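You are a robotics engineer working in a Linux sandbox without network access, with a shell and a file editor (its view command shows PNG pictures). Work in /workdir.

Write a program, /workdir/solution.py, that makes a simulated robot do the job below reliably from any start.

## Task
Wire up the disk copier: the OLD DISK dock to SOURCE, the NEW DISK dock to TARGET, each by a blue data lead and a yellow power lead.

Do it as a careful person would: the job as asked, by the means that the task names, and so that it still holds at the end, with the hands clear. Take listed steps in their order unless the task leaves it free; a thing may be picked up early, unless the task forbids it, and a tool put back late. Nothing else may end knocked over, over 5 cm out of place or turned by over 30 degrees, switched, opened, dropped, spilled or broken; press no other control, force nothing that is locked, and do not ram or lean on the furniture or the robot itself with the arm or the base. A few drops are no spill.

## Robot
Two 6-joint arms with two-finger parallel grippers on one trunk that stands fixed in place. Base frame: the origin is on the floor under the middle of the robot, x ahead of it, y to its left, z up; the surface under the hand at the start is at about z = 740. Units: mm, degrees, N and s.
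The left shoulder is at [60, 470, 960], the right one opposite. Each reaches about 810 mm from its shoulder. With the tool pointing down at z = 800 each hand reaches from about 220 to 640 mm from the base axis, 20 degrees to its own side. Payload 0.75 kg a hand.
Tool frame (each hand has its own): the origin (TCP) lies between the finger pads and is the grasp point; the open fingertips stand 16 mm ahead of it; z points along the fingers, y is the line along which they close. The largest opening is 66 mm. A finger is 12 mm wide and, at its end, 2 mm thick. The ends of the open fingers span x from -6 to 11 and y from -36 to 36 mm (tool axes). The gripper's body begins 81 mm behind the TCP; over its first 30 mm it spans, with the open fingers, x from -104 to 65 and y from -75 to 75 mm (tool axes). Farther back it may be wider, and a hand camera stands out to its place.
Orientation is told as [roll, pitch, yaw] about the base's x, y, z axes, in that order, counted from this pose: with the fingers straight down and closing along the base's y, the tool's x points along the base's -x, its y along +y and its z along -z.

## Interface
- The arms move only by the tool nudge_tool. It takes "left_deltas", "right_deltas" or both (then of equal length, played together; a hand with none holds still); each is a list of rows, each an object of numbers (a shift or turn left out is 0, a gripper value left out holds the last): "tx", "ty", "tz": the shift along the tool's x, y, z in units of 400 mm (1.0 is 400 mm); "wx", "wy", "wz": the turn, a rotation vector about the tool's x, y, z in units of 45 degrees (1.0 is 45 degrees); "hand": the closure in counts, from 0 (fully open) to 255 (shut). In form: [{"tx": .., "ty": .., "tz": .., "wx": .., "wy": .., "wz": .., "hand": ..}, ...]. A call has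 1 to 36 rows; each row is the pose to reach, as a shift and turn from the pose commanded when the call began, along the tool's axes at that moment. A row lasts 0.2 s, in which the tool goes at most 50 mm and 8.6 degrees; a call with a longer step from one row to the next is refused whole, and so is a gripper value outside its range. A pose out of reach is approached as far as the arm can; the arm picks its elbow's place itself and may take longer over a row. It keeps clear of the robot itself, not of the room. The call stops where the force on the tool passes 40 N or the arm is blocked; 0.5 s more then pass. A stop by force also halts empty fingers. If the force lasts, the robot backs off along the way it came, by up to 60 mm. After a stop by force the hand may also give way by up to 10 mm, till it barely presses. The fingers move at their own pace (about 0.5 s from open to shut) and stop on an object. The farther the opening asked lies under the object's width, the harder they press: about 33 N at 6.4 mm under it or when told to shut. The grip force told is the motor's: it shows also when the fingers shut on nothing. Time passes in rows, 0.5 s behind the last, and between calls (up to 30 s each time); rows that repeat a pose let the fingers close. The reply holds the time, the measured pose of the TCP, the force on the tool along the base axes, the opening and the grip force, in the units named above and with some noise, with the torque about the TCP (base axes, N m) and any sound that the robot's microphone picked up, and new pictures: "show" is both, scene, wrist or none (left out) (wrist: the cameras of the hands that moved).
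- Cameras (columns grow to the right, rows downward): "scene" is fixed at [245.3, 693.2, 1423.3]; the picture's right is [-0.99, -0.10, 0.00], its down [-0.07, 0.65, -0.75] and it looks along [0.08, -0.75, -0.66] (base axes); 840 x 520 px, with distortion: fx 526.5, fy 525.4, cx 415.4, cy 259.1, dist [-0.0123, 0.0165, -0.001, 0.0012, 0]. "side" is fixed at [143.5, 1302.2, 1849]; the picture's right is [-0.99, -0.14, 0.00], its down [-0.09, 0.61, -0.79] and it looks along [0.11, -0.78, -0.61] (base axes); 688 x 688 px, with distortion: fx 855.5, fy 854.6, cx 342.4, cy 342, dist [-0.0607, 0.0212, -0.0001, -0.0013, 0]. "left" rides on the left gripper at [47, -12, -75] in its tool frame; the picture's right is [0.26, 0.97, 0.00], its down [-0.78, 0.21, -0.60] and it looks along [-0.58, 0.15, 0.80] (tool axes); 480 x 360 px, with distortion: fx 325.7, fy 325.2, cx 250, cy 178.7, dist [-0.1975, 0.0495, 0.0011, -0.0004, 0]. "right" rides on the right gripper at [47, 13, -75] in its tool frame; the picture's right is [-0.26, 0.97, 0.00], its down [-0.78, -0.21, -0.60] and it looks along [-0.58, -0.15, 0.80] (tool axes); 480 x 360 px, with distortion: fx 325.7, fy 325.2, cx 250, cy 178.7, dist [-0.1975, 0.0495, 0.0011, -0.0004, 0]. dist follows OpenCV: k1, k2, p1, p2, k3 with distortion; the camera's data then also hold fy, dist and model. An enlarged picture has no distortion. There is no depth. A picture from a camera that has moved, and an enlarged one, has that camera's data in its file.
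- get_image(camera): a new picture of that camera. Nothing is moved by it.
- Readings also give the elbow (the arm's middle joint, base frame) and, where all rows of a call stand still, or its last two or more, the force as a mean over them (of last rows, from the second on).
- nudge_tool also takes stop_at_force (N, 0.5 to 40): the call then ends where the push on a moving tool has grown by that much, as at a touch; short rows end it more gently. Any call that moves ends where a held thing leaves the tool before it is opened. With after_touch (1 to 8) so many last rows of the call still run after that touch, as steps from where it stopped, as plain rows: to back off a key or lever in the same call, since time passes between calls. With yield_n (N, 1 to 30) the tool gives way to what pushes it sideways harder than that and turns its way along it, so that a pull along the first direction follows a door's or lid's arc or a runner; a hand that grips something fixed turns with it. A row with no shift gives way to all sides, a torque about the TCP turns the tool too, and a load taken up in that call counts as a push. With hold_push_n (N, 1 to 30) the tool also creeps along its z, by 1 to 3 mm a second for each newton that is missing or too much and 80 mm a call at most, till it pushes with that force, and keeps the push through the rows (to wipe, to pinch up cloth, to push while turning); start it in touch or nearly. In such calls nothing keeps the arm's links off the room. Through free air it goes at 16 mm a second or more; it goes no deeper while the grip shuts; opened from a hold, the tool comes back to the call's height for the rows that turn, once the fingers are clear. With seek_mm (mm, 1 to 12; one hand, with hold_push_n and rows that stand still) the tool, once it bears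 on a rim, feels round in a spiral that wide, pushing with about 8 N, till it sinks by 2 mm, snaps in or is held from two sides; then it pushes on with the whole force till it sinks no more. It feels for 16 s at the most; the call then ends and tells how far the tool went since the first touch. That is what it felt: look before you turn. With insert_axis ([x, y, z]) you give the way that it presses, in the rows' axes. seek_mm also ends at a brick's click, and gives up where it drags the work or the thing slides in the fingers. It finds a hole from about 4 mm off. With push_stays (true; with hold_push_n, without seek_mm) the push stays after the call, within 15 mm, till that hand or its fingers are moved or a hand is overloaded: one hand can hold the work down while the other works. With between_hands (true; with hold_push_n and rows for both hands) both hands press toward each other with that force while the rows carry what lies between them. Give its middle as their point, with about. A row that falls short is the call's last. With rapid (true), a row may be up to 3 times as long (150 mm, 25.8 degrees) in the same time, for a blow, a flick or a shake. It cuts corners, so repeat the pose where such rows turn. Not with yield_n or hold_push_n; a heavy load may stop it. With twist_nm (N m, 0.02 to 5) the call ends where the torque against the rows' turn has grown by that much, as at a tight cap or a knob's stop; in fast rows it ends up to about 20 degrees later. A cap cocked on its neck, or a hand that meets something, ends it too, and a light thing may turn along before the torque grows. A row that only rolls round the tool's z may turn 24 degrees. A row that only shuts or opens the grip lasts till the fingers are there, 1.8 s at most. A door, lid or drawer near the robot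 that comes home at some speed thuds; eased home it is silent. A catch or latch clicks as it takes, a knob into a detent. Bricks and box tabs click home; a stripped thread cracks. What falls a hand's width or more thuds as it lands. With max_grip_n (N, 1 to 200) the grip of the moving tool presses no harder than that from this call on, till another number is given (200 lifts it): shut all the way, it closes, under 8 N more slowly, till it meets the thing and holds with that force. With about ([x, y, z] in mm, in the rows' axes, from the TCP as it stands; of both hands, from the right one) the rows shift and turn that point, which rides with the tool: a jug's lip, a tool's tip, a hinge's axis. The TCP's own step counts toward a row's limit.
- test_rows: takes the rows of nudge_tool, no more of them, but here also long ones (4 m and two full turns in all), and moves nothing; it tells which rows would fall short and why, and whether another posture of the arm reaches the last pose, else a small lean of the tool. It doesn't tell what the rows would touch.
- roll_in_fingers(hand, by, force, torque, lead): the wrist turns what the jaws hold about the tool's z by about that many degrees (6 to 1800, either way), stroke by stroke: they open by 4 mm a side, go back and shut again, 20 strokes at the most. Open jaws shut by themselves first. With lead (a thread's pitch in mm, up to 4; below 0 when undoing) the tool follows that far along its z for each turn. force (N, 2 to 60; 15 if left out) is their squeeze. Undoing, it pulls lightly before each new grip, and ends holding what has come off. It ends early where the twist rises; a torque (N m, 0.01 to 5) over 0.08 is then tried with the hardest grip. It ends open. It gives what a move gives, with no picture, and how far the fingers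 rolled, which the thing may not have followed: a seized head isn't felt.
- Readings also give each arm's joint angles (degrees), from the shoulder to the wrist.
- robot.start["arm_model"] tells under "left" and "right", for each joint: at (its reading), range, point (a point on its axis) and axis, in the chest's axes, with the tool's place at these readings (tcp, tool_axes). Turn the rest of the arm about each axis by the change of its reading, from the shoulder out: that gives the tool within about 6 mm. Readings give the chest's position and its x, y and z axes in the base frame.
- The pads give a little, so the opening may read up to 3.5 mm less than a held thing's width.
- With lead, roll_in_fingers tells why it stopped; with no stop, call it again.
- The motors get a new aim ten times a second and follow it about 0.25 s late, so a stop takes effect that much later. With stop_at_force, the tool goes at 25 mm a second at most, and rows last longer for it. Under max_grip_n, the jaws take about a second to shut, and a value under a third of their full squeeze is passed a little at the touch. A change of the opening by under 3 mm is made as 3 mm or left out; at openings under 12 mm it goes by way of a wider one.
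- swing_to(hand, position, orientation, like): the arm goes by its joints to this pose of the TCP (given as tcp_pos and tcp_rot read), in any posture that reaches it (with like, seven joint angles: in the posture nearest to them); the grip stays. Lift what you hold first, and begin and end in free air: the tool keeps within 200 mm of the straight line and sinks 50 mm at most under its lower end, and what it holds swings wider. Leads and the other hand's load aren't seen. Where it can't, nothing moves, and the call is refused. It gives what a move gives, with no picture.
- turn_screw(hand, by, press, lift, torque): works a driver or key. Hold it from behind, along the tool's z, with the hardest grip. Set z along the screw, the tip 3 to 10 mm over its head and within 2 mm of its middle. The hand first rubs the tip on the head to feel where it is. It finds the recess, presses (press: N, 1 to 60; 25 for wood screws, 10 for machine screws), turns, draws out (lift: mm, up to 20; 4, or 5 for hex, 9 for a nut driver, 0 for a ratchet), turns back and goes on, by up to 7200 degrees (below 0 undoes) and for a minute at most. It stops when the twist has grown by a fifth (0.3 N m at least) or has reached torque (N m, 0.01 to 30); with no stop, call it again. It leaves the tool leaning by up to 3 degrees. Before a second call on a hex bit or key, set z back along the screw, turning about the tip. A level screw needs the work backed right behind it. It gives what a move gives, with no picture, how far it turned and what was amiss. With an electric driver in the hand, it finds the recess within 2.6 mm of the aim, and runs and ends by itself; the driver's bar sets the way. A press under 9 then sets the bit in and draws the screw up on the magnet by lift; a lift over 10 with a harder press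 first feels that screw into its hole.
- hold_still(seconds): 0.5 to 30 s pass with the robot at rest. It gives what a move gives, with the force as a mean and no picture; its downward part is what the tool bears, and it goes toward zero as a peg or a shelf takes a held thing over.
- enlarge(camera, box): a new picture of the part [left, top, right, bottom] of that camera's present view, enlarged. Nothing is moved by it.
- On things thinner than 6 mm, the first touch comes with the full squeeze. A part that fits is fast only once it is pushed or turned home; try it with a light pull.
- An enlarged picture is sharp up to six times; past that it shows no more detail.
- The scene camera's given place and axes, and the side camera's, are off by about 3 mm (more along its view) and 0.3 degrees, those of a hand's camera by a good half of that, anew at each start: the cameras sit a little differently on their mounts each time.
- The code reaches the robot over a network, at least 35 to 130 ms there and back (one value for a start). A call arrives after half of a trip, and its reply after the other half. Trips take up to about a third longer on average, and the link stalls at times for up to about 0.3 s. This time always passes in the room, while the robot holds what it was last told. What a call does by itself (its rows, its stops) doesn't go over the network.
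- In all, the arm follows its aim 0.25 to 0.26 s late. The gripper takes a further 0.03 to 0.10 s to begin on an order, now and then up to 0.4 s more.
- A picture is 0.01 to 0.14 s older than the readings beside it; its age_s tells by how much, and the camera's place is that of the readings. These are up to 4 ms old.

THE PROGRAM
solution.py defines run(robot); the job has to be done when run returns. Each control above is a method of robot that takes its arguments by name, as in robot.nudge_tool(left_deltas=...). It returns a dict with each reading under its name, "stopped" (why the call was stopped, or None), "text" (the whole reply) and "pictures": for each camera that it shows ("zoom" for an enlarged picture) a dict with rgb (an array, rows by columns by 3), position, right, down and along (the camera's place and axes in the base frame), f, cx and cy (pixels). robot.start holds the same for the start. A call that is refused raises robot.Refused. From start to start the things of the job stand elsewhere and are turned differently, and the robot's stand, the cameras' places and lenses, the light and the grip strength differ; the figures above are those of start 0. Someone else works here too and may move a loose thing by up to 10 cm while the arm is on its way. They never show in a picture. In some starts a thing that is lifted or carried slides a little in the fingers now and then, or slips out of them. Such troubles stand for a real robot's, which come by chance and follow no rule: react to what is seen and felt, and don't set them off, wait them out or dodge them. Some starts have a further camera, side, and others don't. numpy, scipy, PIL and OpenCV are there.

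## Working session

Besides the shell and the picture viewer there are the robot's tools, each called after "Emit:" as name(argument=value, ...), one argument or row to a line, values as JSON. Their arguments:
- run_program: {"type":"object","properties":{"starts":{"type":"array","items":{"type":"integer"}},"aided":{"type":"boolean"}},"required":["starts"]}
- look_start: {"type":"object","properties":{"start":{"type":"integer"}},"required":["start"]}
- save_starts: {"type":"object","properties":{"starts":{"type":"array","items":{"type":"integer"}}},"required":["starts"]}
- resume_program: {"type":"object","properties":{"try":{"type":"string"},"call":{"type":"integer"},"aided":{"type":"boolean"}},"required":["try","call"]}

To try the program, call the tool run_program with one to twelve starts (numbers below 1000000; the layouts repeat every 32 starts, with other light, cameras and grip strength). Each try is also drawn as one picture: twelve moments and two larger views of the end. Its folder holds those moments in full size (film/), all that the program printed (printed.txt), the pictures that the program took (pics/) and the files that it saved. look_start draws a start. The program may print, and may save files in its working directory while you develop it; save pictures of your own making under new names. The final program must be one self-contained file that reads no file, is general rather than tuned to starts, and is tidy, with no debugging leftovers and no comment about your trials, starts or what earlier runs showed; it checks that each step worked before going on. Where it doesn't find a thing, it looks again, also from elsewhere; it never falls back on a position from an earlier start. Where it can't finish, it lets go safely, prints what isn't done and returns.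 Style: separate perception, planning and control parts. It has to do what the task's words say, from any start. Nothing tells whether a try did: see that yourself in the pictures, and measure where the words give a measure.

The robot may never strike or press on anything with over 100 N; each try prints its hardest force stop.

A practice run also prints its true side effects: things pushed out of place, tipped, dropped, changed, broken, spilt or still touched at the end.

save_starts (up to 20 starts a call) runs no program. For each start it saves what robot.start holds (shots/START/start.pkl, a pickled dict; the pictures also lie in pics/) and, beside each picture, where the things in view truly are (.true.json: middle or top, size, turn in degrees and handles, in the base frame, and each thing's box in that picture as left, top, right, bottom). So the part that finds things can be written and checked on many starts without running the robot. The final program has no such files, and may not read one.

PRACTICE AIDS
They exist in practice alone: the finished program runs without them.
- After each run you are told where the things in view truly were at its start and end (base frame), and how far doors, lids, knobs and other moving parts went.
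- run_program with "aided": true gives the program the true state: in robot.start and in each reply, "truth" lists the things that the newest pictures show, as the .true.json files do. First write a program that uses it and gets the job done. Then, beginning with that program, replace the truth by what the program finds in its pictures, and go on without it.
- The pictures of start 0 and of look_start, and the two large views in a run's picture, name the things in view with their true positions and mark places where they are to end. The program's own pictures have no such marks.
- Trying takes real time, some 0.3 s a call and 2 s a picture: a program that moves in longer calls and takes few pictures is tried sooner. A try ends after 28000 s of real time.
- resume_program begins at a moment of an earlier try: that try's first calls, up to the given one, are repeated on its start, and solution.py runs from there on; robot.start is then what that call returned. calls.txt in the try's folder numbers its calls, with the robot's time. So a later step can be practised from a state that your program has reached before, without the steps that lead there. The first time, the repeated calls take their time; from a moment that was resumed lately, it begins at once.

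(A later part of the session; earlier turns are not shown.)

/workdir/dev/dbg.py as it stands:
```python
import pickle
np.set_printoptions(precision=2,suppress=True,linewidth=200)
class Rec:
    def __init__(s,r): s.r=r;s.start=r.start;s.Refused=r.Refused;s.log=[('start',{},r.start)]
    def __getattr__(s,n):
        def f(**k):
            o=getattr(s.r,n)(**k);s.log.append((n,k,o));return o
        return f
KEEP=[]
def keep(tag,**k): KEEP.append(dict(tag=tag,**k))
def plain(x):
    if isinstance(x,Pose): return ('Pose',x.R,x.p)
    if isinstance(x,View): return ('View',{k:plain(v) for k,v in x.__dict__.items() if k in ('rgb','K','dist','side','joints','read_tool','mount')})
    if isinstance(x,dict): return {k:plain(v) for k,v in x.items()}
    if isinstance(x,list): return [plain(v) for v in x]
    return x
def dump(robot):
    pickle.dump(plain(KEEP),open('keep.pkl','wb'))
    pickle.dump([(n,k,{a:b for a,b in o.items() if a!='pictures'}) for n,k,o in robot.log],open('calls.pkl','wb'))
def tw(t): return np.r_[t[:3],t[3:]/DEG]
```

View /workdir/runs/012_start0/film.png

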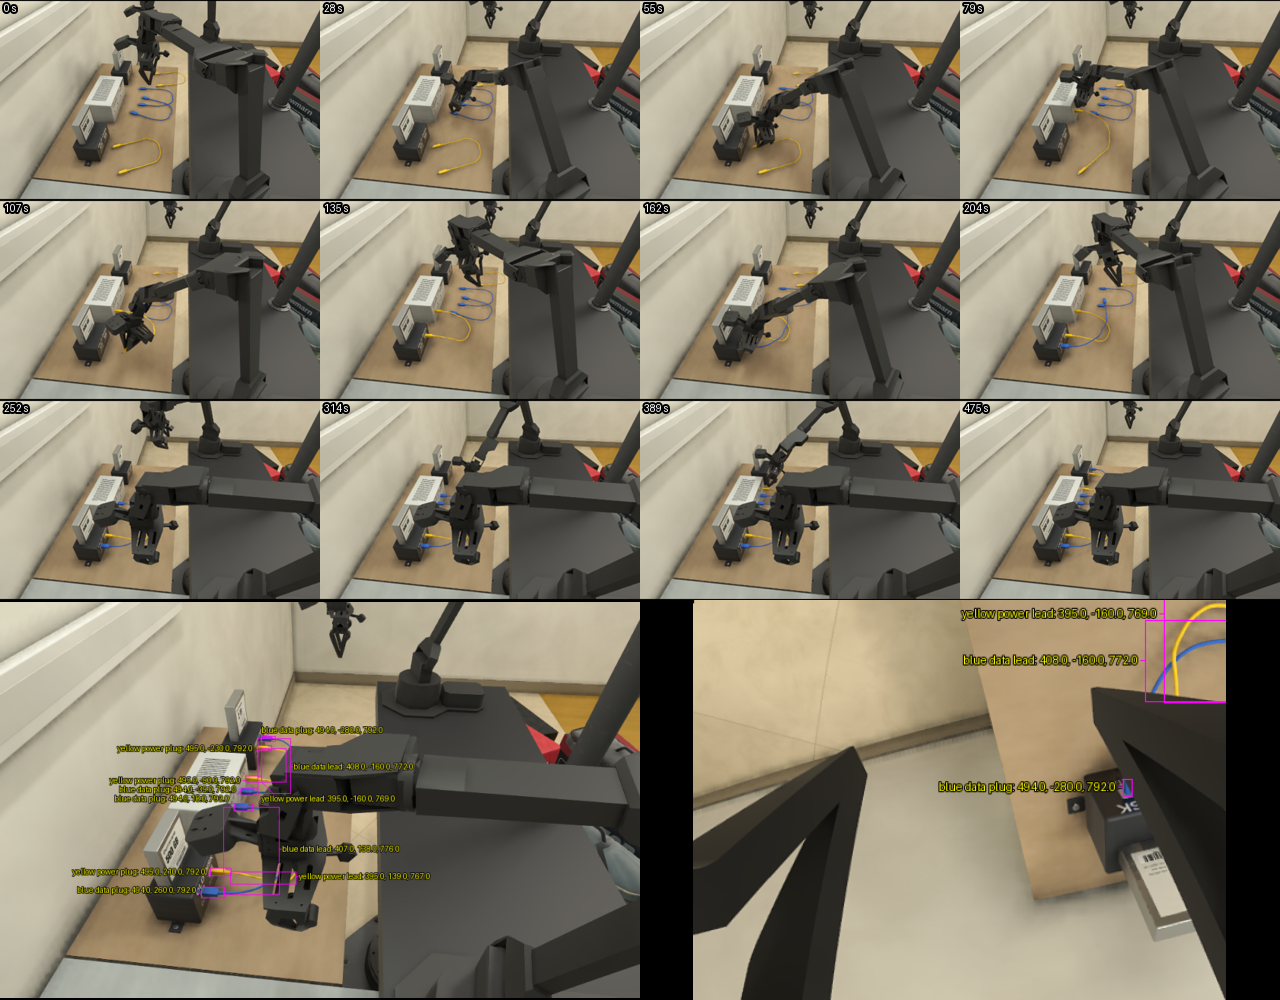

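```bash
cd /workdir; wc -l src/*.py dev/*.py; cat build.sh; ls runs | tail -5
```

```text
   140 src/a_geometry.py
   188 src/b_models.py
   194 src/c_vision.py
   129 src/d_world.py
   137 src/e_plugs.py
   237 src/f_table.py
   208 src/g_planning.py
   136 src/h_control.py
   174 src/i_skills.py
   140 src/j_job.py
    21 dev/an1.py
    68 dev/an2.py
    23 dev/an3.py
    19 dev/an4.py
    32 dev/an5.py
    17 dev/an6.py
    54 dev/an7.py
    38 dev/an8.py
    33 dev/base.py
    79 dev/common.py
    20 dev/dbg.py
    15 dev/e1.py
    14 dev/e2.py
    21 dev/e3.py
    39 dev/e4.py
    18 dev/e5.py
    12 dev/e6.py
    17 dev/e7.py
    20 dev/e8.py
     9 dev/e9.py
   158 dev/face0.py
    57 dev/hooks.py
  2467 total
cd /workdir; cat src/*.py dev/dbg.py dev/hooks.py "$@" > solution.py; python3 -m py_compile solution.py
008_start0
009_start0
010_start0
011_start0
012_start0
```

```bash
cd /workdir; cat src/a_geometry.py src/b_models.py src/h_control.py
```

```text
"""Wires up the disk copier: OLD DISK to SOURCE and NEW DISK to TARGET, by data and power leads.

Parts: geometry, models of the things, perception, planning, control, and the job itself.
Units are mm, N and radians unless a name or a call says degrees.
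"""
import itertools
from dataclasses import dataclass

import cv2
import numpy as np
from scipy import ndimage
from scipy.spatial.transform import Rotation

# ======================================================================================
# Geometry
# ======================================================================================

DEG = np.pi / 180
EX, EY, EZ = np.eye(3)
TOOL_DOWN = np.diag([-1.0, 1.0, -1.0])


def turn(vector):
    """The rotation matrix of a rotation vector."""
    return cv2.Rodrigues(np.asarray(vector, float))[0]


def turn_vector(matrix):
    return Rotation.from_matrix(matrix).as_rotvec()


def squared_up(matrix):
    """The rotation nearest to a matrix of rounded axes."""
    u, _, v = np.linalg.svd(np.asarray(matrix, float))
    return u @ v


def cross_matrix(v):
    return np.array([[0, -v[2], v[1]], [v[2], 0, -v[0]], [-v[1], v[0], 0]])


def unit(v):
    return v / max(np.linalg.norm(v), 1e-9)


def wrapped(angle):
    return (angle + np.pi) % (2 * np.pi) - np.pi


class Pose:
    """A rigid frame: axes R (as columns) and origin p."""

    def __init__(self, R=None, p=(0.0, 0.0, 0.0)):
        self.R = np.eye(3) if R is None else R
        self.p = np.array(p, float)

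    @staticmethod
    def from_reading(position, degrees):
        return Pose(Rotation.from_euler("xyz", degrees, degrees=True).as_matrix() @ TOOL_DOWN, position)

    def reading(self):
        return self.p.tolist(), Rotation.from_matrix(self.R @ TOOL_DOWN).as_euler("xyz", degrees=True).tolist()

    def __matmul__(self, other):
        return Pose(self.R @ other.R, self.R @ other.p + self.p)

    def __call__(self, points):
        return np.asarray(points, float) @ self.R.T + self.p

    def inverse(self):
        return Pose(self.R.T, -self.R.T @ self.p)

    def moved(self, twist):
        """Shifted by twist[:3] and turned by twist[3:] about its own origin, along the outer axes."""
        return Pose(turn(twist[3:]) @ self.R, self.p + twist[:3])

    def shifted(self, shift):
        return Pose(self.R, self.p + shift)

    def twist_to(self, other):
        return np.r_[other.p - self.p, turn_vector(other.R @ self.R.T)]


def tool_pose(position, lean=0.0, yaw=0.0):
    """A tool whose fingers lean forward from straight down, heading along yaw."""
    return Pose(turn(EZ * yaw) @ turn(-EY * lean) @ TOOL_DOWN, position)


def carried_twist(origin, point):
    """Maps a twist about origin to the same motion told as a twist about point."""
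    matrix = np.eye(6)
    matrix[:3, 3:] = -cross_matrix(point - origin)
    return matrix


class Kinematics:
    """One arm's chain of six joints, in the base frame."""

    def __init__(self, start, side):
        model = start["arm_model"][side]
        chest = Pose(squared_up(np.transpose(start["chest axes"])), start["chest position"])
        self.used = [i for i, axis in enumerate(model["axis"]) if np.linalg.norm(axis) > 0.5]
        self.zero = np.radians(model["at"])[self.used]
        self.limits = np.radians(model["range"])[self.used]
        self.points = chest(model["point"])[self.used]
        self.axes = np.array([unit(chest.R @ model["axis"][i]) for i in self.used])
        self.tool = chest @ Pose(squared_up(np.transpose(model["tool_axes"])), model["tcp"])

    def forward(self, joints):
        """The tool's pose and the Jacobian."""
        frame, points, axes = Pose(), [], []
        for point, axis, angle in zip(self.points, self.axes, joints - self.zero):
            points.append(frame(point))
            axes.append(frame.R @ axis)
            R = turn(axis * angle)
            frame = frame @ Pose(R, point - R @ point)
        tool = frame @ self.tool
        return tool, np.r_[np.cross(axes, tool.p - points).T, np.transpose(axes)]

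    def inverse(self, pose, joints):
        """The joint angles for a pose, in the posture of the given ones."""
        weights = np.array([1, 1, 1, 200, 200, 200])
        for _ in range(40):
            tool, jacobian = self.forward(joints)
            A = jacobian * weights[:, None]
            step = np.linalg.solve(A.T @ A + np.eye(6), A.T @ (tool.twist_to(pose) * weights))
            joints = joints + step * min(1.0, 0.3 / (np.abs(step).max() + 1e-12))
            if np.abs(step).max() < 1e-6:
                break
        return joints

    def fit(self, pose, degrees):
        """The joint angles that best agree with both the rounded pose and the rounded angles."""
        joints = np.radians(degrees)[self.used]
        tool, jacobian = self.forward(joints)
        weights = np.array([1, 1, 1, 1 / DEG, 1 / DEG, 1 / DEG])
        A = jacobian * weights[:, None]
        return joints + np.linalg.solve(A.T @ A + np.eye(6) / DEG ** 2, A.T @ (tool.twist_to(pose) * weights))


# ======================================================================================
# Models of the things
# ======================================================================================

TABLE_Z = 740.0
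SOCKET_HEIGHT = 52.7


def arc(x, y, rx, ry, first, last, count=14):
    t = np.radians(np.linspace(first, last, count))
    c, s = (np.sign(v) * np.abs(v) ** 0.9 for v in (np.cos(t), np.sin(t)))
    return list(zip(x + rx * c, y + ry * s))


# The strokes of each capital letter in a unit square.
GLYPHS = {
    "A": [[(0, -.05), (.5, 1.03), (1, -.05)], [(.17, .3), (.83, .3)]],
    "C": [arc(.52, .5, .52, .51, 32, 328, 24)],
    "D": [[(0, 0), (0, 1)] + arc(.4, .5, .6, .5, 90, -90) + [(0, 0)]],
    "E": [[(1, 0), (0, 0), (0, 1), (.97, 1)], [(0, .52), (.9, .52)]],
    "G": [arc(.52, .5, .52, .51, 34, 315, 24) + [(1, .16), (1, .44), (.6, .44)]],
    "I": [[(.5, 0), (.5, 1)]],
    "K": [[(0, 0), (0, 1)], [(0, .35), (.9, 1)], [(.3, .56), (1, 0)]],
    "L": [[(0, 1), (0, 0), (1, 0)]],
    "N": [[(0, 0), (0, 1), (1, 0), (1, 1)]],
    "O": [arc(.5, .5, .5, .51, 0, 360, 30)],
    "P": [[(0, 0), (0, 1)] + arc(.55, .71, .45, .29, 90, -90) + [(0, .42)]],
    "R": [[(0, 0), (0, 1)] + arc(.55, .72, .4, .28, 90, -90) + [(0, .44)], [(.52, .44), (1, -.03)]],
    "S": [arc(.5, .76, .46, .25, 20, 255) + arc(.5, .25, .5, .26, 75, -165)],
    "T": [[(0, 1), (1, 1)], [(.5, 1), (.5, 0)]],
    "U": [[(0, 1)] + arc(.5, .35, .5, .36, 180, 360) + [(1, 1)]],
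    "W": [[(0, 1.03), (.25, 0), (.5, 1), (.75, 0), (1, 1.03)]],
}

# Each printed word: its foot and head over the table, its stroke, and each letter's left and right.
WORDS = {
    "DATA": (29.1, 37.7, 1.4, [-16.2, -9.1, -7.1, 1.0, 1.6, 8.1, 8.9, 17.0]),
    "POWER": (30.2, 36.4, 1.1, [-17.6, -13.3, -11.4, -5.6, -4.2, 4.2, 5.9, 9.9, 12.4, 17.3]),
    "SOURCE": (76.1, 85.1, 1.8, [-85.5, -78.4, -75.1, -66.5, -62.8, -55.7, -51.4, -43.9, -40.7, -32.5, -29.2, -22.6]),
    "TARGET": (75.8, 85.3, 1.9, [21.5, 29.2, 30.6, 39.7, 43.4, 51.4, 54.8, 64.0, 68.1, 75.1, 78.1, 85.6]),
    "OLD DISK": (69.2, 80.6, 2.7,
                 [-46.0, -34.8, -29.8, -22.2, -17.5, -8.0, 2.5, 12.0, 16.6, 17.3, 21.9, 31.2, 36.0, 45.6]),
    "NEW DISK": (69.4, 80.4, 2.5,
                 [-46.0, -37.2, -31.9, -23.8, -20.5, -4.6, 4.7, 13.8, 18.4, 19.0, 23.5, 32.4, 36.9, 46.2]),
}


class Face:
    """The printed front of a box, drawn in grey: u runs to the right from its middle, v up from the table."""

    SCALE = 8
    TOP, BOTTOM = 95, 15
    # A socket's mouth stands a little proud of the print, so from above it looks lower than it is.
    HOLE_V = SOCKET_HEIGHT - 0.2

    def __init__(self, half_width, light, words, sockets):
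        self.half_width = half_width
        self.sockets = sockets
        ground, self.ink = (200, 40) if light else (40, 200)
        self.canvas = np.full(((self.TOP - self.BOTTOM) * self.SCALE, 2 * half_width * self.SCALE), ground, np.uint8)
        for word in words:
            self._word(word, 0)
        for (_, kind), u in sockets.items():
            self._word(kind.upper(), u)
            if not light:
                self._plate(u, SOCKET_HEIGHT, 12.05, 8.55, 170)
            if kind == "data":
                self._plate(u, self.HOLE_V, 6.7, 2.9, 30)
            else:
                angles = np.linspace(0, 2 * np.pi, 24, endpoint=False)
                self._fill(np.c_[u + 3.27 * np.cos(angles), self.HOLE_V + 3.27 * np.sin(angles)], 30)
        if light:
            frame = np.array([(4.5, 23.0), (103.3, 23.0), (105.3, 25.0), (105.3, 87.5), (103.3, 89.5),
                              (4.5, 89.5), (2.5, 87.5), (2.5, 25.0), (4.5, 23.0)])
            self._stroke(frame, 0.7)
            self._stroke(frame * [-1, 1], 0.7)
        self.picture = self.canvas.astype(np.float32)

    def _fill(self, corners, shade):
        points = (np.array(corners) * [1, -1] + [self.half_width, self.TOP]) * self.SCALE * 16 - 8
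        cv2.fillConvexPoly(self.canvas, np.round(points).astype(np.int32), shade, cv2.LINE_AA, 4)

    def _plate(self, u, v, half_u, half_v, shade):
        half = np.array([half_u, half_v]) - 0.5 / self.SCALE
        self._fill([u, v] + half * [(-1, -1), (1, -1), (1, 1), (-1, 1)], shade)

    def _stroke(self, points, width):
        half = width / 2 - 0.5 / self.SCALE
            if np.hypot(*(b - a)) > 1e-6:
                way = unit(b - a)
                side = np.array([-way[1], way[0]]) * half
                end = way * half * (1 if np.abs(way).max() > 0.999 else 0.3)
                self._fill([a - end + side, b + end + side, b + end - side, a - end - side], self.ink)

    def _word(self, word, u):
        foot, head, width, edges = WORDS[word]
        for letter, left, right in zip(word.replace(" ", ""), edges[::2], edges[1::2]):
            for line in GLYPHS[letter]:
                self._stroke(np.array(line) * [right - left, head - foot] + [left + u, foot], width)


FACES = {
    "copier": Face(110, True, ["SOURCE", "TARGET"], {("SOURCE", "power"): -80, ("SOURCE", "data"): -28,
                                                     ("TARGET", "data"): 28, ("TARGET", "power"): 80}),
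    "old dock": Face(60, False, ["OLD DISK"], {("OLD DISK", "data"): -25, ("OLD DISK", "power"): 25}),
    "new dock": Face(60, False, ["NEW DISK"], {("NEW DISK", "power"): -25, ("NEW DISK", "data"): 25}),
}
# Each box as blocks: how far behind its face they begin and end, their half width and their height.
DOCK_BLOCKS = [(0, 85, 63, 89), (42, 70, 52, 187)]
BLOCKS = {"copier": [(0, 125, 111, 113)], "old dock": DOCK_BLOCKS, "new dock": DOCK_BLOCKS}
# The axes u, v and outward of a face that looks at the robot.
FACE_AXES = np.array([[0.0, 0, -1], [-1, 0, 0], [0, 1, 0]])


@dataclass
class PlugShape:
    """A plug about its body's middle: x points to the metal nose, and z is up as it lies flat."""
    length: float
    width: float
    height: float
    rounding: float
    boot_length: float
    boot_radii: tuple
    nose_length: float
    cord_radius: float

    @property
    def tip(self):
        return EX * (self.length / 2 + self.nose_length)

    @property
    def tail(self):
        return -EX * (self.length / 2 + self.boot_length)

    @property
    def seat(self):
        """Its pose, pushed home, in the axes of a socket's mouth."""
        return Pose(p=-EX * (self.length / 2 - 0.3))

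    def body(self):
        a, b = np.meshgrid(np.linspace(0, np.pi / 2, 4), np.linspace(0, np.pi / 2, 4))
        corner = np.c_[(np.cos(a) * np.cos(b)).ravel(), (np.sin(a) * np.cos(b)).ravel(), np.sin(b).ravel()]
        corner = (corner - 1) * self.rounding + np.array([self.length, self.width, self.height]) / 2
        return np.vstack([corner * signs for signs in itertools.product((-1, 1), repeat=3)])

    def boot(self):
        return np.vstack([ring(-self.length / 2, self.boot_radii[0]), ring(self.tail[0], self.boot_radii[1])])

    def cord_stub(self):
        return np.vstack([ring(self.tail[0], self.cord_radius), ring(self.tail[0] - 40, self.cord_radius + 3)])


def ring(x, radius):
    angles = np.linspace(0, 2 * np.pi, 20, endpoint=False)
    return np.c_[np.full(20, x), radius * np.cos(angles), radius * np.sin(angles)]


PLUGS = {
    "data": PlugShape(30.0, 16.0, 10.0, 2.0, 10.0, (4.0, 2.85), 9.0, 2.2),
    "power": PlugShape(30.0, 11.0, 11.0, 2.0, 10.0, (4.2, 2.6), 10.0, 2.0),
}

CORD_LENGTH = 355.0
# The sockets to be joined, left to right; each pair takes one lead of each kind.
LINKS = (("OLD DISK", "SOURCE"), ("TARGET", "NEW DISK"))
SOCKETS = [(label, kind) for link in LINKS for label in link for kind in PLUGS]

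FULL_OPENING = 66.0
# A finger's cross-sections from its tip back: z, the x of its two edges, and its two faces' distance from the pad.
FINGER_SECTIONS = [(16, -6, 8, 0, 2), (-40, -23, 21, 4, 28), (-57, -29, 29, 6, 29)]


def finger_corners(opening, sign):
    """The corners of one finger, in the tool's axes."""
    return np.array([(x, sign * (opening / 2 + y), z) for z, *edges in FINGER_SECTIONS
                     for x in edges[:2] for y in edges[2:]], float)


def hand_points(opening):
    """Points all over the fingers, their rail and the housings over them, in the tool's axes."""
    parts = [finger_corners(opening, -1), finger_corners(opening, 1)]
    for spans in (((-22, 22), (-77, 77), (-72, -100)), ((-102, -60), (-22, 22), (-91, -130)),
                  ((38, 64), (-25, 25), (-68, -92))):
        parts.append(np.array(list(itertools.product(*spans)), float))
    return np.vstack([np.linspace(a, b, 7) for part in parts for a, b in itertools.combinations(part, 2)])


# ======================================================================================
# Control: one arm
# ======================================================================================

class Setback(Exception):
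    """A step that didn't work out; the robot lets go, looks again and plans anew."""


class Arm:
    """Moves one hand to true poses, allowing for the errors of its readings and the friction of its joints."""

    # How far each joint trails its command when it turns, how far it sags, and its stiffness (N mm per radian).
    FRICTION = np.radians([0.28, 0.85, 0.65, 0.22, 0.35, 0.4])
    SAG = np.radians([0, -0.35, 0.15, 0, -0.1, 0])
    STIFFNESS = np.array([1250, 4600, 4000, 1100, 2200, 500]) / DEG

    def __init__(self, robot, world, side):
        self.robot, self.world, self.side = robot, world, side
        self.model = world.kinematics[side]
        self._read(robot.start)
        self.command = self.read_tool
        picture = robot.start["pictures"][side]
        self.mount = self.read_tool.inverse() @ self._camera_pose(picture)
        self.lens = self.view(picture)

    @staticmethod
    def _camera_pose(picture):
        return Pose(squared_up(np.transpose([picture[k] for k in ("right", "down", "along")])), picture["position"])

    def _read(self, reply):
        self.reply = reply
        self.read_tool = Pose.from_reading(reply[self.side + "_tcp_pos"], reply[self.side + "_tcp_rot"])
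        self.joints = self.model.fit(self.read_tool, reply[self.side + "_joint angles"])
        self.opening = reply[self.side + "_grip_width"]
        self.force = np.array(reply[self.side + "_ft_force"])

    @property
    def tool(self):
        """Where the tool truly is."""
        return self.read_tool.moved(self.world.error(self.side, self.joints))

    def view(self, picture):
        read_tool = self._camera_pose(picture) @ self.mount.inverse()
        return View(picture, self.side, self.joints, read_tool, self.mount)

    def look(self):
        return self.view(self.robot.get_image(camera=self.side)["pictures"][self.side])

    def zoom(self, point, radius):
        """An enlarged picture round a point given in the tool's axes."""
        seen = self.mount.inverse()(point)
        half = np.clip(radius * self.lens.K[0, 0] / np.linalg.norm(seen), 30, 170) * np.array([4 / 3, 1])
        middle = np.clip(self.lens.pixels(seen), half, [self.lens.width, self.lens.height] - half)
        box = [int(edge) for edge in (*(middle - half), *(middle + half))]
        return self.view(self.robot.enlarge(camera=self.side, box=box)["pictures"]["zoom"])

    def joints_for(self, pose):
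        """The joint readings at which the tool truly has this pose."""
        joints = self.model.inverse(pose, self.joints)
        for _ in range(2):
            joints = self.model.inverse(pose.moved(-self.world.error(self.side, joints)), joints)
        return joints

    def _play(self, commands, pace, opening=None, **options):
        """Plays the commanded poses, cut into rows of at most pace mm; tells whether they ran to their end."""
        poses, last = [], self.command
        for command in commands:
            twist = last.twist_to(command)
            count = max(1, int(np.ceil(max(np.linalg.norm(twist[:3]) / pace, np.linalg.norm(twist[3:]) / (7 * DEG)))))
            poses += [last.moved(twist * (i + 1) / count) for i in range(count)]
            last = command
        for first in range(0, len(poses), 36):
            rows = []
            for pose in poses[first:first + 36]:
                local = self.command.inverse() @ pose
                row = dict(zip(("tx", "ty", "tz", "wx", "wy", "wz"),
                               np.r_[local.p / 400, turn_vector(local.R) / (45 * DEG)].tolist()))
                if opening is not None:
                    row["hand"] = round(255 * (1 - opening / FULL_OPENING))
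                rows.append(row)
            self._read(self.robot.nudge_tool(**{self.side + "_deltas": rows}, **options))
            self.command = pose
            if self.reply["stopped"]:
                self.command = self.read_tool
                return False
        return True

    def _command(self, pose, before, force=None):
        """The command that brings the tool from the joint angles before to a true pose, pushing there with a force."""
        joints = self.joints_for(pose)
        lead = self.SAG + self.FRICTION * np.tanh((joints - before) / (0.1 * DEG))
        if force is not None:
            lead = lead + self.model.forward(joints)[1][:3].T @ force / self.STIFFNESS
        return self.model.forward(joints + lead)[0]

    def move(self, *poses, pace=40.0, opening=None):
        """Goes through true poses along straight lines."""
        befores = [self.joints] + [self.joints_for(pose) for pose in poses]
        if not self._play([self._command(pose, before) for pose, before in zip(poses, befores)], pace, opening):
            raise Setback(self.reply["stopped"])

    def approach(self, pose, run_up, opening=None):
        """Comes to a pose from run_up before it, always in the same way, so that it always errs alike."""
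        start = pose.shifted(run_up)
        first, last = self._command(start, self.joints_for(pose)), self._command(pose, self.joints_for(start))
        steps = [first.moved(first.twist_to(last) * share) for share in (0.25, 0.5, 0.75, 1, 1)]
        self._play([first] * 3 + steps, 30.0, opening)

    def rehearse(self, pose, run_up, tolerance, tries, opening=None):
        """Repeats an approach until it ends near enough; returns the twist that makes up for its error."""
        trim = np.zeros(6)
        for attempt in range(tries):
            self.approach(pose.moved(trim), run_up, opening)
            error = pose.twist_to(self.tool)
            if self.reply["stopped"] or np.linalg.norm(error[:3]) > 15:
                raise Setback("the hand is held back")
            trim -= error * (0.7 if attempt else 1.0)
            if np.linalg.norm(np.cross(error[:3], unit(run_up))) < tolerance:
                break
        return trim

    def push(self, pose, force):
        """Holds the tool at a pose and presses on along the force's own line."""
        self._play([self._command(pose, self.joints_for(pose.shifted(-10 * unit(force))), force)] * 2, 15.0)

    def rest(self):
        """Stops pressing on anything."""
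        self._play([self.model.forward(self.joints + self.SAG)[0]] * 2, 30.0)

    def grip(self, opening):
        self._play([self.command] * 2, 40.0, opening)

    def heard(self, sound):
        return any(line.startswith("heard") and sound in line for line in self.reply["text"].splitlines())
```

```bash
cd /workdir; cat src/i_skills.py src/j_job.py
```

```text
# ======================================================================================
# Control: handling one plug
# ======================================================================================

class Handler:
    """Takes one plug with one hand and plugs it in or lays it down, checking each stage."""

    RUN_UP = 16.0
    # Where to aim, across and up from the socket's middle, at each new touch.
    AIMS = [(0, 0), (0, 0), (0, 1.1), (0, -1.1), (1.1, 0), (-1.1, 0), (1.3, 1.6), (-1.3, 1.6), (1.3, -1.6), (-1.3, -1.6)]
    # The rising push (N), and how deep the nose has to be after each (mm) if it has found the hole.
    PUSHES = [(4, 1.3), (9, 2.0), (14, 2.8), (18, 3.2), (22, 3.5), (26, 3.5), (30, 3.5), (33, 3.5)]
    HOME_GAP = 1.3

    def __init__(self, arm, planner, kind):
        self.arm, self.world, self.planner = arm, arm.world, planner
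        self.kind, self.shape = kind, PLUGS[kind]
        self.hold = self.origin = None

    @property
    def holding(self):
        return self.hold is not None and -3.5 < self.arm.opening - self.shape.width < 1.5

    @property
    def tip(self):
        """The held plug's tip in the tool's axes."""
        return self.hold @ Pose(p=self.shape.tip)

    def _measure_hold(self):
        if not self.holding:
            raise Setback("the plug has slipped out")
        hold = locate_held_plug(self.arm.zoom(self.hold(-3 * EX), 20), self.kind, self.hold)
        if hold is None:
            raise Setback("the plug sits askew in the fingers")
        self.hold = hold

    def _close_on(self, pose, hold, opening):
        tool = pose @ hold.inverse()
        run_up = -tool.R[:, 2] * self.RUN_UP
        trim = self.arm.rehearse(backed(tool, self.RUN_UP), run_up, 1.0 + (opening - self.shape.width) / 15, 4, opening)
        self.arm.approach(tool.moved(trim), run_up)
        if np.linalg.norm(self.arm.tool.p - tool.p) > 5.5:
            raise Setback("something is in the fingers' way")
        self.arm.grip(0)
        self.hold = pinched(self.arm.tool.inverse() @ pose)
        if not self.holding:
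            self.release()
            raise Setback("the fingers didn't shut on the plug")

    def pick_up(self, step, eye):
        tool = step.plug.pose @ step.hold.inverse()
        self.arm.move(backed(tool, ENTRY_DISTANCE), opening=36)
        self.arm.move(backed(tool, 45), pace=25)
        view = self.arm.zoom(self.arm.tool.inverse()(step.plug.pose(-4 * EX)), 30)
        pose = locate_loose_plug(view, self.world.camera(view), step.plug, eye)
        if pose is None:
            raise Setback("the plug isn't where it was")
        self.origin = step.plug.pose
        self._close_on(unrolled(pose), step.hold, step.opening)
        self.arm.move(backed(self.arm.tool, ENTRY_DISTANCE), pace=20)
        self._measure_hold()

    def release(self):
        self.hold = None
        self.arm.grip(max(self.arm.opening, self.shape.width) + 12)

    def lay_down(self, spot):
        tool = spot.shifted(EZ) @ self.hold.inverse()
        self.arm.move(backed(tool, ENTRY_DISTANCE), pace=25)
        self.arm.move(backed(tool, 20), pace=20)
        self.arm.move(tool.moved(-backed(tool, 20).twist_to(self.arm.tool)), pace=8)
        self.release()
        self.arm.move(backed(self.arm.tool, ENTRY_DISTANCE), pace=25)

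    def _sight(self, label):
        """Finds the socket and the held plug anew; returns the tool's pose with the plug's tip at the mouth."""
        self.world.observe(self.arm.look())
        self._measure_hold()
        if self.planner.socket_cost(self.arm.side, label, self.kind, self.hold) == np.inf:
            raise Setback("held like this, the plug can't go in")
        return self.world.socket(label, self.kind) @ self.tip.inverse()

    def _depth(self, label):
        """Where the held plug's tip is, in the axes of a socket's mouth."""
        return (self.world.socket(label, self.kind).inverse() @ self.arm.tool)(self.tip.p)

    def _push_home(self, label, tool, pushes):
        """Pushes ever harder along the socket till the plug snaps in or bottoms out; false if it won't go on."""
        inward = self.world.socket(label, self.kind).R[:, 0]
        for force, least_depth in pushes:
            self.arm.push(tool.shifted(inward * max(self._depth(label)[0], 3)), inward * force)
            depth = self._depth(label)[0]
            if self.arm.heard("snap") or depth > self.shape.nose_length + 1.5:
                return True
            if depth < least_depth or not self.holding:
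                return False
        return depth > self.shape.nose_length - 0.7

    def _withdraw(self, label):
        """Draws the held plug straight out of a socket."""
        socket = self.world.socket(label, self.kind)
        self.arm.rest()
        for force in (6, 12, 17, 22, 26, 30):
            if self._depth(label)[0] > 2.5 and self.holding:
                self.arm.push(self.arm.tool, -socket.R[:, 0] * force)
        self.arm.rest()
        if self._depth(label)[0] > 2.5:
            self.release()
            raise Setback("the plug is stuck in the socket")

    def plug_in(self, label):
        socket = self.world.socket(label, self.kind)
        inward, run_up = socket.R[:, 0], -socket.R[:, 0] * self.RUN_UP
        tool = socket @ self.tip.inverse()
        self.arm.move(tool.shifted(38 * EZ - 50 * inward), pace=25)
        self._measure_hold()
        self.arm.move((socket @ self.tip.inverse()).shifted(-26 * inward), pace=15)
        trim = self.arm.rehearse(self._sight(label).shifted(-7 * inward), run_up, 0.8, 5)
        for aim in self.AIMS:
            tool = self._sight(label).shifted(socket.R[:, 1:] @ aim)
            self.arm.approach(tool.shifted(3 * inward).moved(trim), run_up)
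            miss = socket.R[:, 1:] @ (self._depth(label)[1:] - aim)
            if self._push_home(label, tool.moved(trim), self.PUSHES):
                return self._leave_in_socket()
            self._withdraw(label)
            trim[:3] -= 0.7 * miss
            self.arm.approach(tool.shifted(-7 * inward).moved(trim), run_up)
        raise Setback("the plug doesn't find the socket")

    def _leave_in_socket(self):
        self.arm.rest()
        self.release()
        self.arm.move(backed(self.arm.tool, 45), pace=15)

    def _socket_hold(self, label):
        holds = [hold_pose(self.kind, lean, 0) for lean in Planner.SOCKET_LEANS]
        return min(holds, key=lambda hold: self.planner.socket_cost(self.arm.side, label, self.kind, hold))

    def gap(self, label):
        """Looks from near by how far a plug stands out of its socket; None if it isn't in it."""
        seat = self.world.socket(label, self.kind) @ self.shape.seat
        self.arm.move(backed(seat @ self._socket_hold(label).inverse(), 45), opening=FULL_OPENING)
        self.world.observe(self.arm.look())
        seat = self.world.socket(label, self.kind) @ self.shape.seat
        view = self.arm.zoom(self.arm.tool.inverse()(seat(-5 * EX)), 24)
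        return gap_to_seat(view, self.world.camera(view), self.kind, seat)

    def make_sure(self, label):
        """Pushes a plug home again if it stands out; tells whether it is home now."""
        for attempt in range(3):
            gap = self.gap(label)
            if gap is None or gap < self.HOME_GAP or attempt == 2:
                return gap is not None and gap < self.HOME_GAP
            socket = self.world.socket(label, self.kind)
            self._close_on(socket @ self.shape.seat @ Pose(p=-gap * EX), self._socket_hold(label), self.shape.width + 14)
            self._push_home(label, socket @ self.tip.inverse(), [(force, -5) for force, _ in self.PUSHES[2:]])
            self._leave_in_socket()

    def recover(self):
        """After a setback: puts a held plug back where it was taken, and draws the hand clear."""
        try:
            self.arm.rest()
            if self.holding and self.origin is not None:
                if self.arm.tool.p[2] < TABLE_Z + 90:
                    self.arm.move(self.arm.tool.shifted(-15 * EX), backed(self.arm.tool.shifted(-15 * EX), 45), pace=15)
                self.lay_down(self.origin)
        except Setback:
            self.arm.rest()
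        self.release()
        rise = TABLE_Z + 110 - self.arm.tool.p[2]
        if rise > 0:
            self.arm.move(backed(self.arm.tool, rise), pace=20)


# ======================================================================================
# The job
# ======================================================================================

class Job:
    """Finds the boxes, then looks, plans and moves one plug at a time until all four leads are home."""

    ROUNDS = 40
    # The places from which a hand looks over the table, for the left hand.
    EYES = [(280, 90, 1110), (330, 150, 1080), (240, 60, 1060)]

    def __init__(self, robot):
        self.robot = robot
        self.world = World({side: Kinematics(robot.start, side) for side in SIDES})
        self.arms = {side: Arm(robot, self.world, side) for side in SIDES}
        self.planner = Planner(self.world)
        self.parked = set()
        self.layout = None
        self.home = set()

    def park(self, side):
        arm = self.arms[side]
        if side not in self.parked:
            rise = [backed(arm.tool, 60)] if arm.tool.p[2] < TABLE_Z + 140 else []
            arm.move(*rise, tool_pose([300, 400 * SIDES[side], TABLE_Z + 280]), opening=FULL_OPENING)
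            self.parked.add(side)

    def take_turn(self, side):
        """Gives one arm the table to itself."""
        self.park(next(other for other in SIDES if other != side))
        self.parked.discard(side)
        return self.arms[side]

    def _nearest_reachable(self, side, tool):
        """The pose, shifted toward the arm's own side as far as its reach needs."""
        for shift in range(0, 200, 15):
            if self.planner.reach_cost(side, tool.shifted(EY * SIDES[side] * shift)) < 0.3:
                return tool.shifted(EY * SIDES[side] * shift)
        return tool

    def survey(self, side):
        """Finds the copier and the dock on this side by their print, and learns the arm's errors from them."""
        arm, sign, world = self.take_turn(side), SIDES[side], self.world
        names = []
        for faces, places in ((["old dock", "new dock"], (250, 340, 160)), (["copier"], (40, 130, -30))):
            for x, y in itertools.product((350, 300, 390), places):
                arm.move(self._nearest_reachable(side, tool_pose([x, sign * y, TABLE_Z + 150], 20 * DEG)))
                name = world.discover(arm.look(), faces)
                if name is not None:
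                    names.append(name)
                    break
        for name in reversed(names):
            for offset, lean, yaw in (((-95, 45, 65), 25, -15), ((-110, 5, 105), 12, 20)):
                place = world.face(name).p + np.multiply(offset, [1, sign, 1])
                arm.move(self._nearest_reachable(side, tool_pose(place, lean * DEG, sign * yaw * DEG)))
                world.observe(arm.look())

    def look_over_table(self, side, eye):
        arm, sign, views = self.take_turn(side), SIDES[side], []
        rise = [backed(arm.tool, 60)] if arm.tool.p[2] < TABLE_Z + 140 else []
        for swing in (28, 0, -28, -50):
            axes = turn(EX * sign * swing * DEG) @ tool_pose([0, 0, 0], -20 * DEG).R
            arm.move(*rise, Pose(axes, np.multiply(eye, [1, sign, 1]) - axes @ arm.mount.p), opening=FULL_OPENING)
            views.append(arm.look())
            rise = []
        table = TableMap(views, [self.world.camera(view) for view in views])
        self.layout = Layout(table, self.world, self.layout)
        self.home &= {(plug.socket, plug.kind) for plug in self.layout.plugs}

    def wired(self):
        """The links and kinds whose two sockets are seen to be joined by one lead."""
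        return {(link, kind) for link in LINKS for kind in PLUGS for lead in self.layout.leads(kind)
                if {plug.socket for plug in lead} == set(link)}

    def carry_out(self, step):
        handler = Handler(self.take_turn(step.side), self.planner, step.plug.kind)
        try:
            handler.pick_up(step, self.layout.table.eye)
            if step.socket is None:
                self.planner.tried.append(step.spot @ step.hold.inverse())
                handler.lay_down(step.spot)
            else:
                handler.plug_in(step.socket)
                if handler.make_sure(step.socket):
                    self.home.add((step.socket, step.plug.kind))
        except Setback as setback:
            print(f"Trying again: {setback}")
            self.planner.tried.append(step.plug.pose @ step.hold.inverse())
            handler.recover()

    def check_all(self):
        """Looks at each plug from near by, and pushes home any that stands out."""
        self.home = set()
        for label, kind in sorted(SOCKETS, key=lambda socket: self.world.socket(*socket).p[1]):
            side = "left" if self.world.socket(label, kind).p[1] > 0 else "right"
            handler = Handler(self.take_turn(side), self.planner, kind)
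            try:
                if handler.make_sure(label):
                    self.home.add((label, kind))
            except Setback:
                handler.recover()
        return len(self.home) == len(SOCKETS)

    def work(self):
        for side in reversed(SIDES):
            self.survey(side)
        if len(self.world.found) < len(FACES):
            return
        fruitless = 0
        for _ in range(self.ROUNDS):
            first_done = self.layout is not None and all((label, kind) in self.home for label in LINKS[0] for kind in PLUGS)
            side = list(SIDES)[(first_done + fruitless // 2) % 2]
            self.look_over_table(side, self.EYES[fruitless % len(self.EYES)])
            if len(self.wired()) == len(LINKS) * len(PLUGS) and self.check_all():
                return
            step = self.planner.next_step(self.layout)
            if step is None or (self.layout.doubt[step.plug.kind] and step.plug.partner.socket and fruitless < 2):
                fruitless += 1
                if fruitless > 5:
                    return
            else:
                fruitless = 0
                self.carry_out(step)

    def undone(self):
        wired = self.wired() if self.layout is not None else set()
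        return [f"{kind} lead between {link[0]} and {link[1]}" for link in LINKS for kind in PLUGS
                if (link, kind) not in wired or any((label, kind) not in self.home for label in link)]


def run(robot):
    job = Job(robot)
    try:
        job.work()
    except (Setback, robot.Refused) as trouble:
        print(f"Stopping: {trouble}")
    for side in SIDES:
        job.park(side)
    undone = job.undone()
    print("Not done: " + "; ".join(undone) if undone else "All four leads are plugged in.")
```

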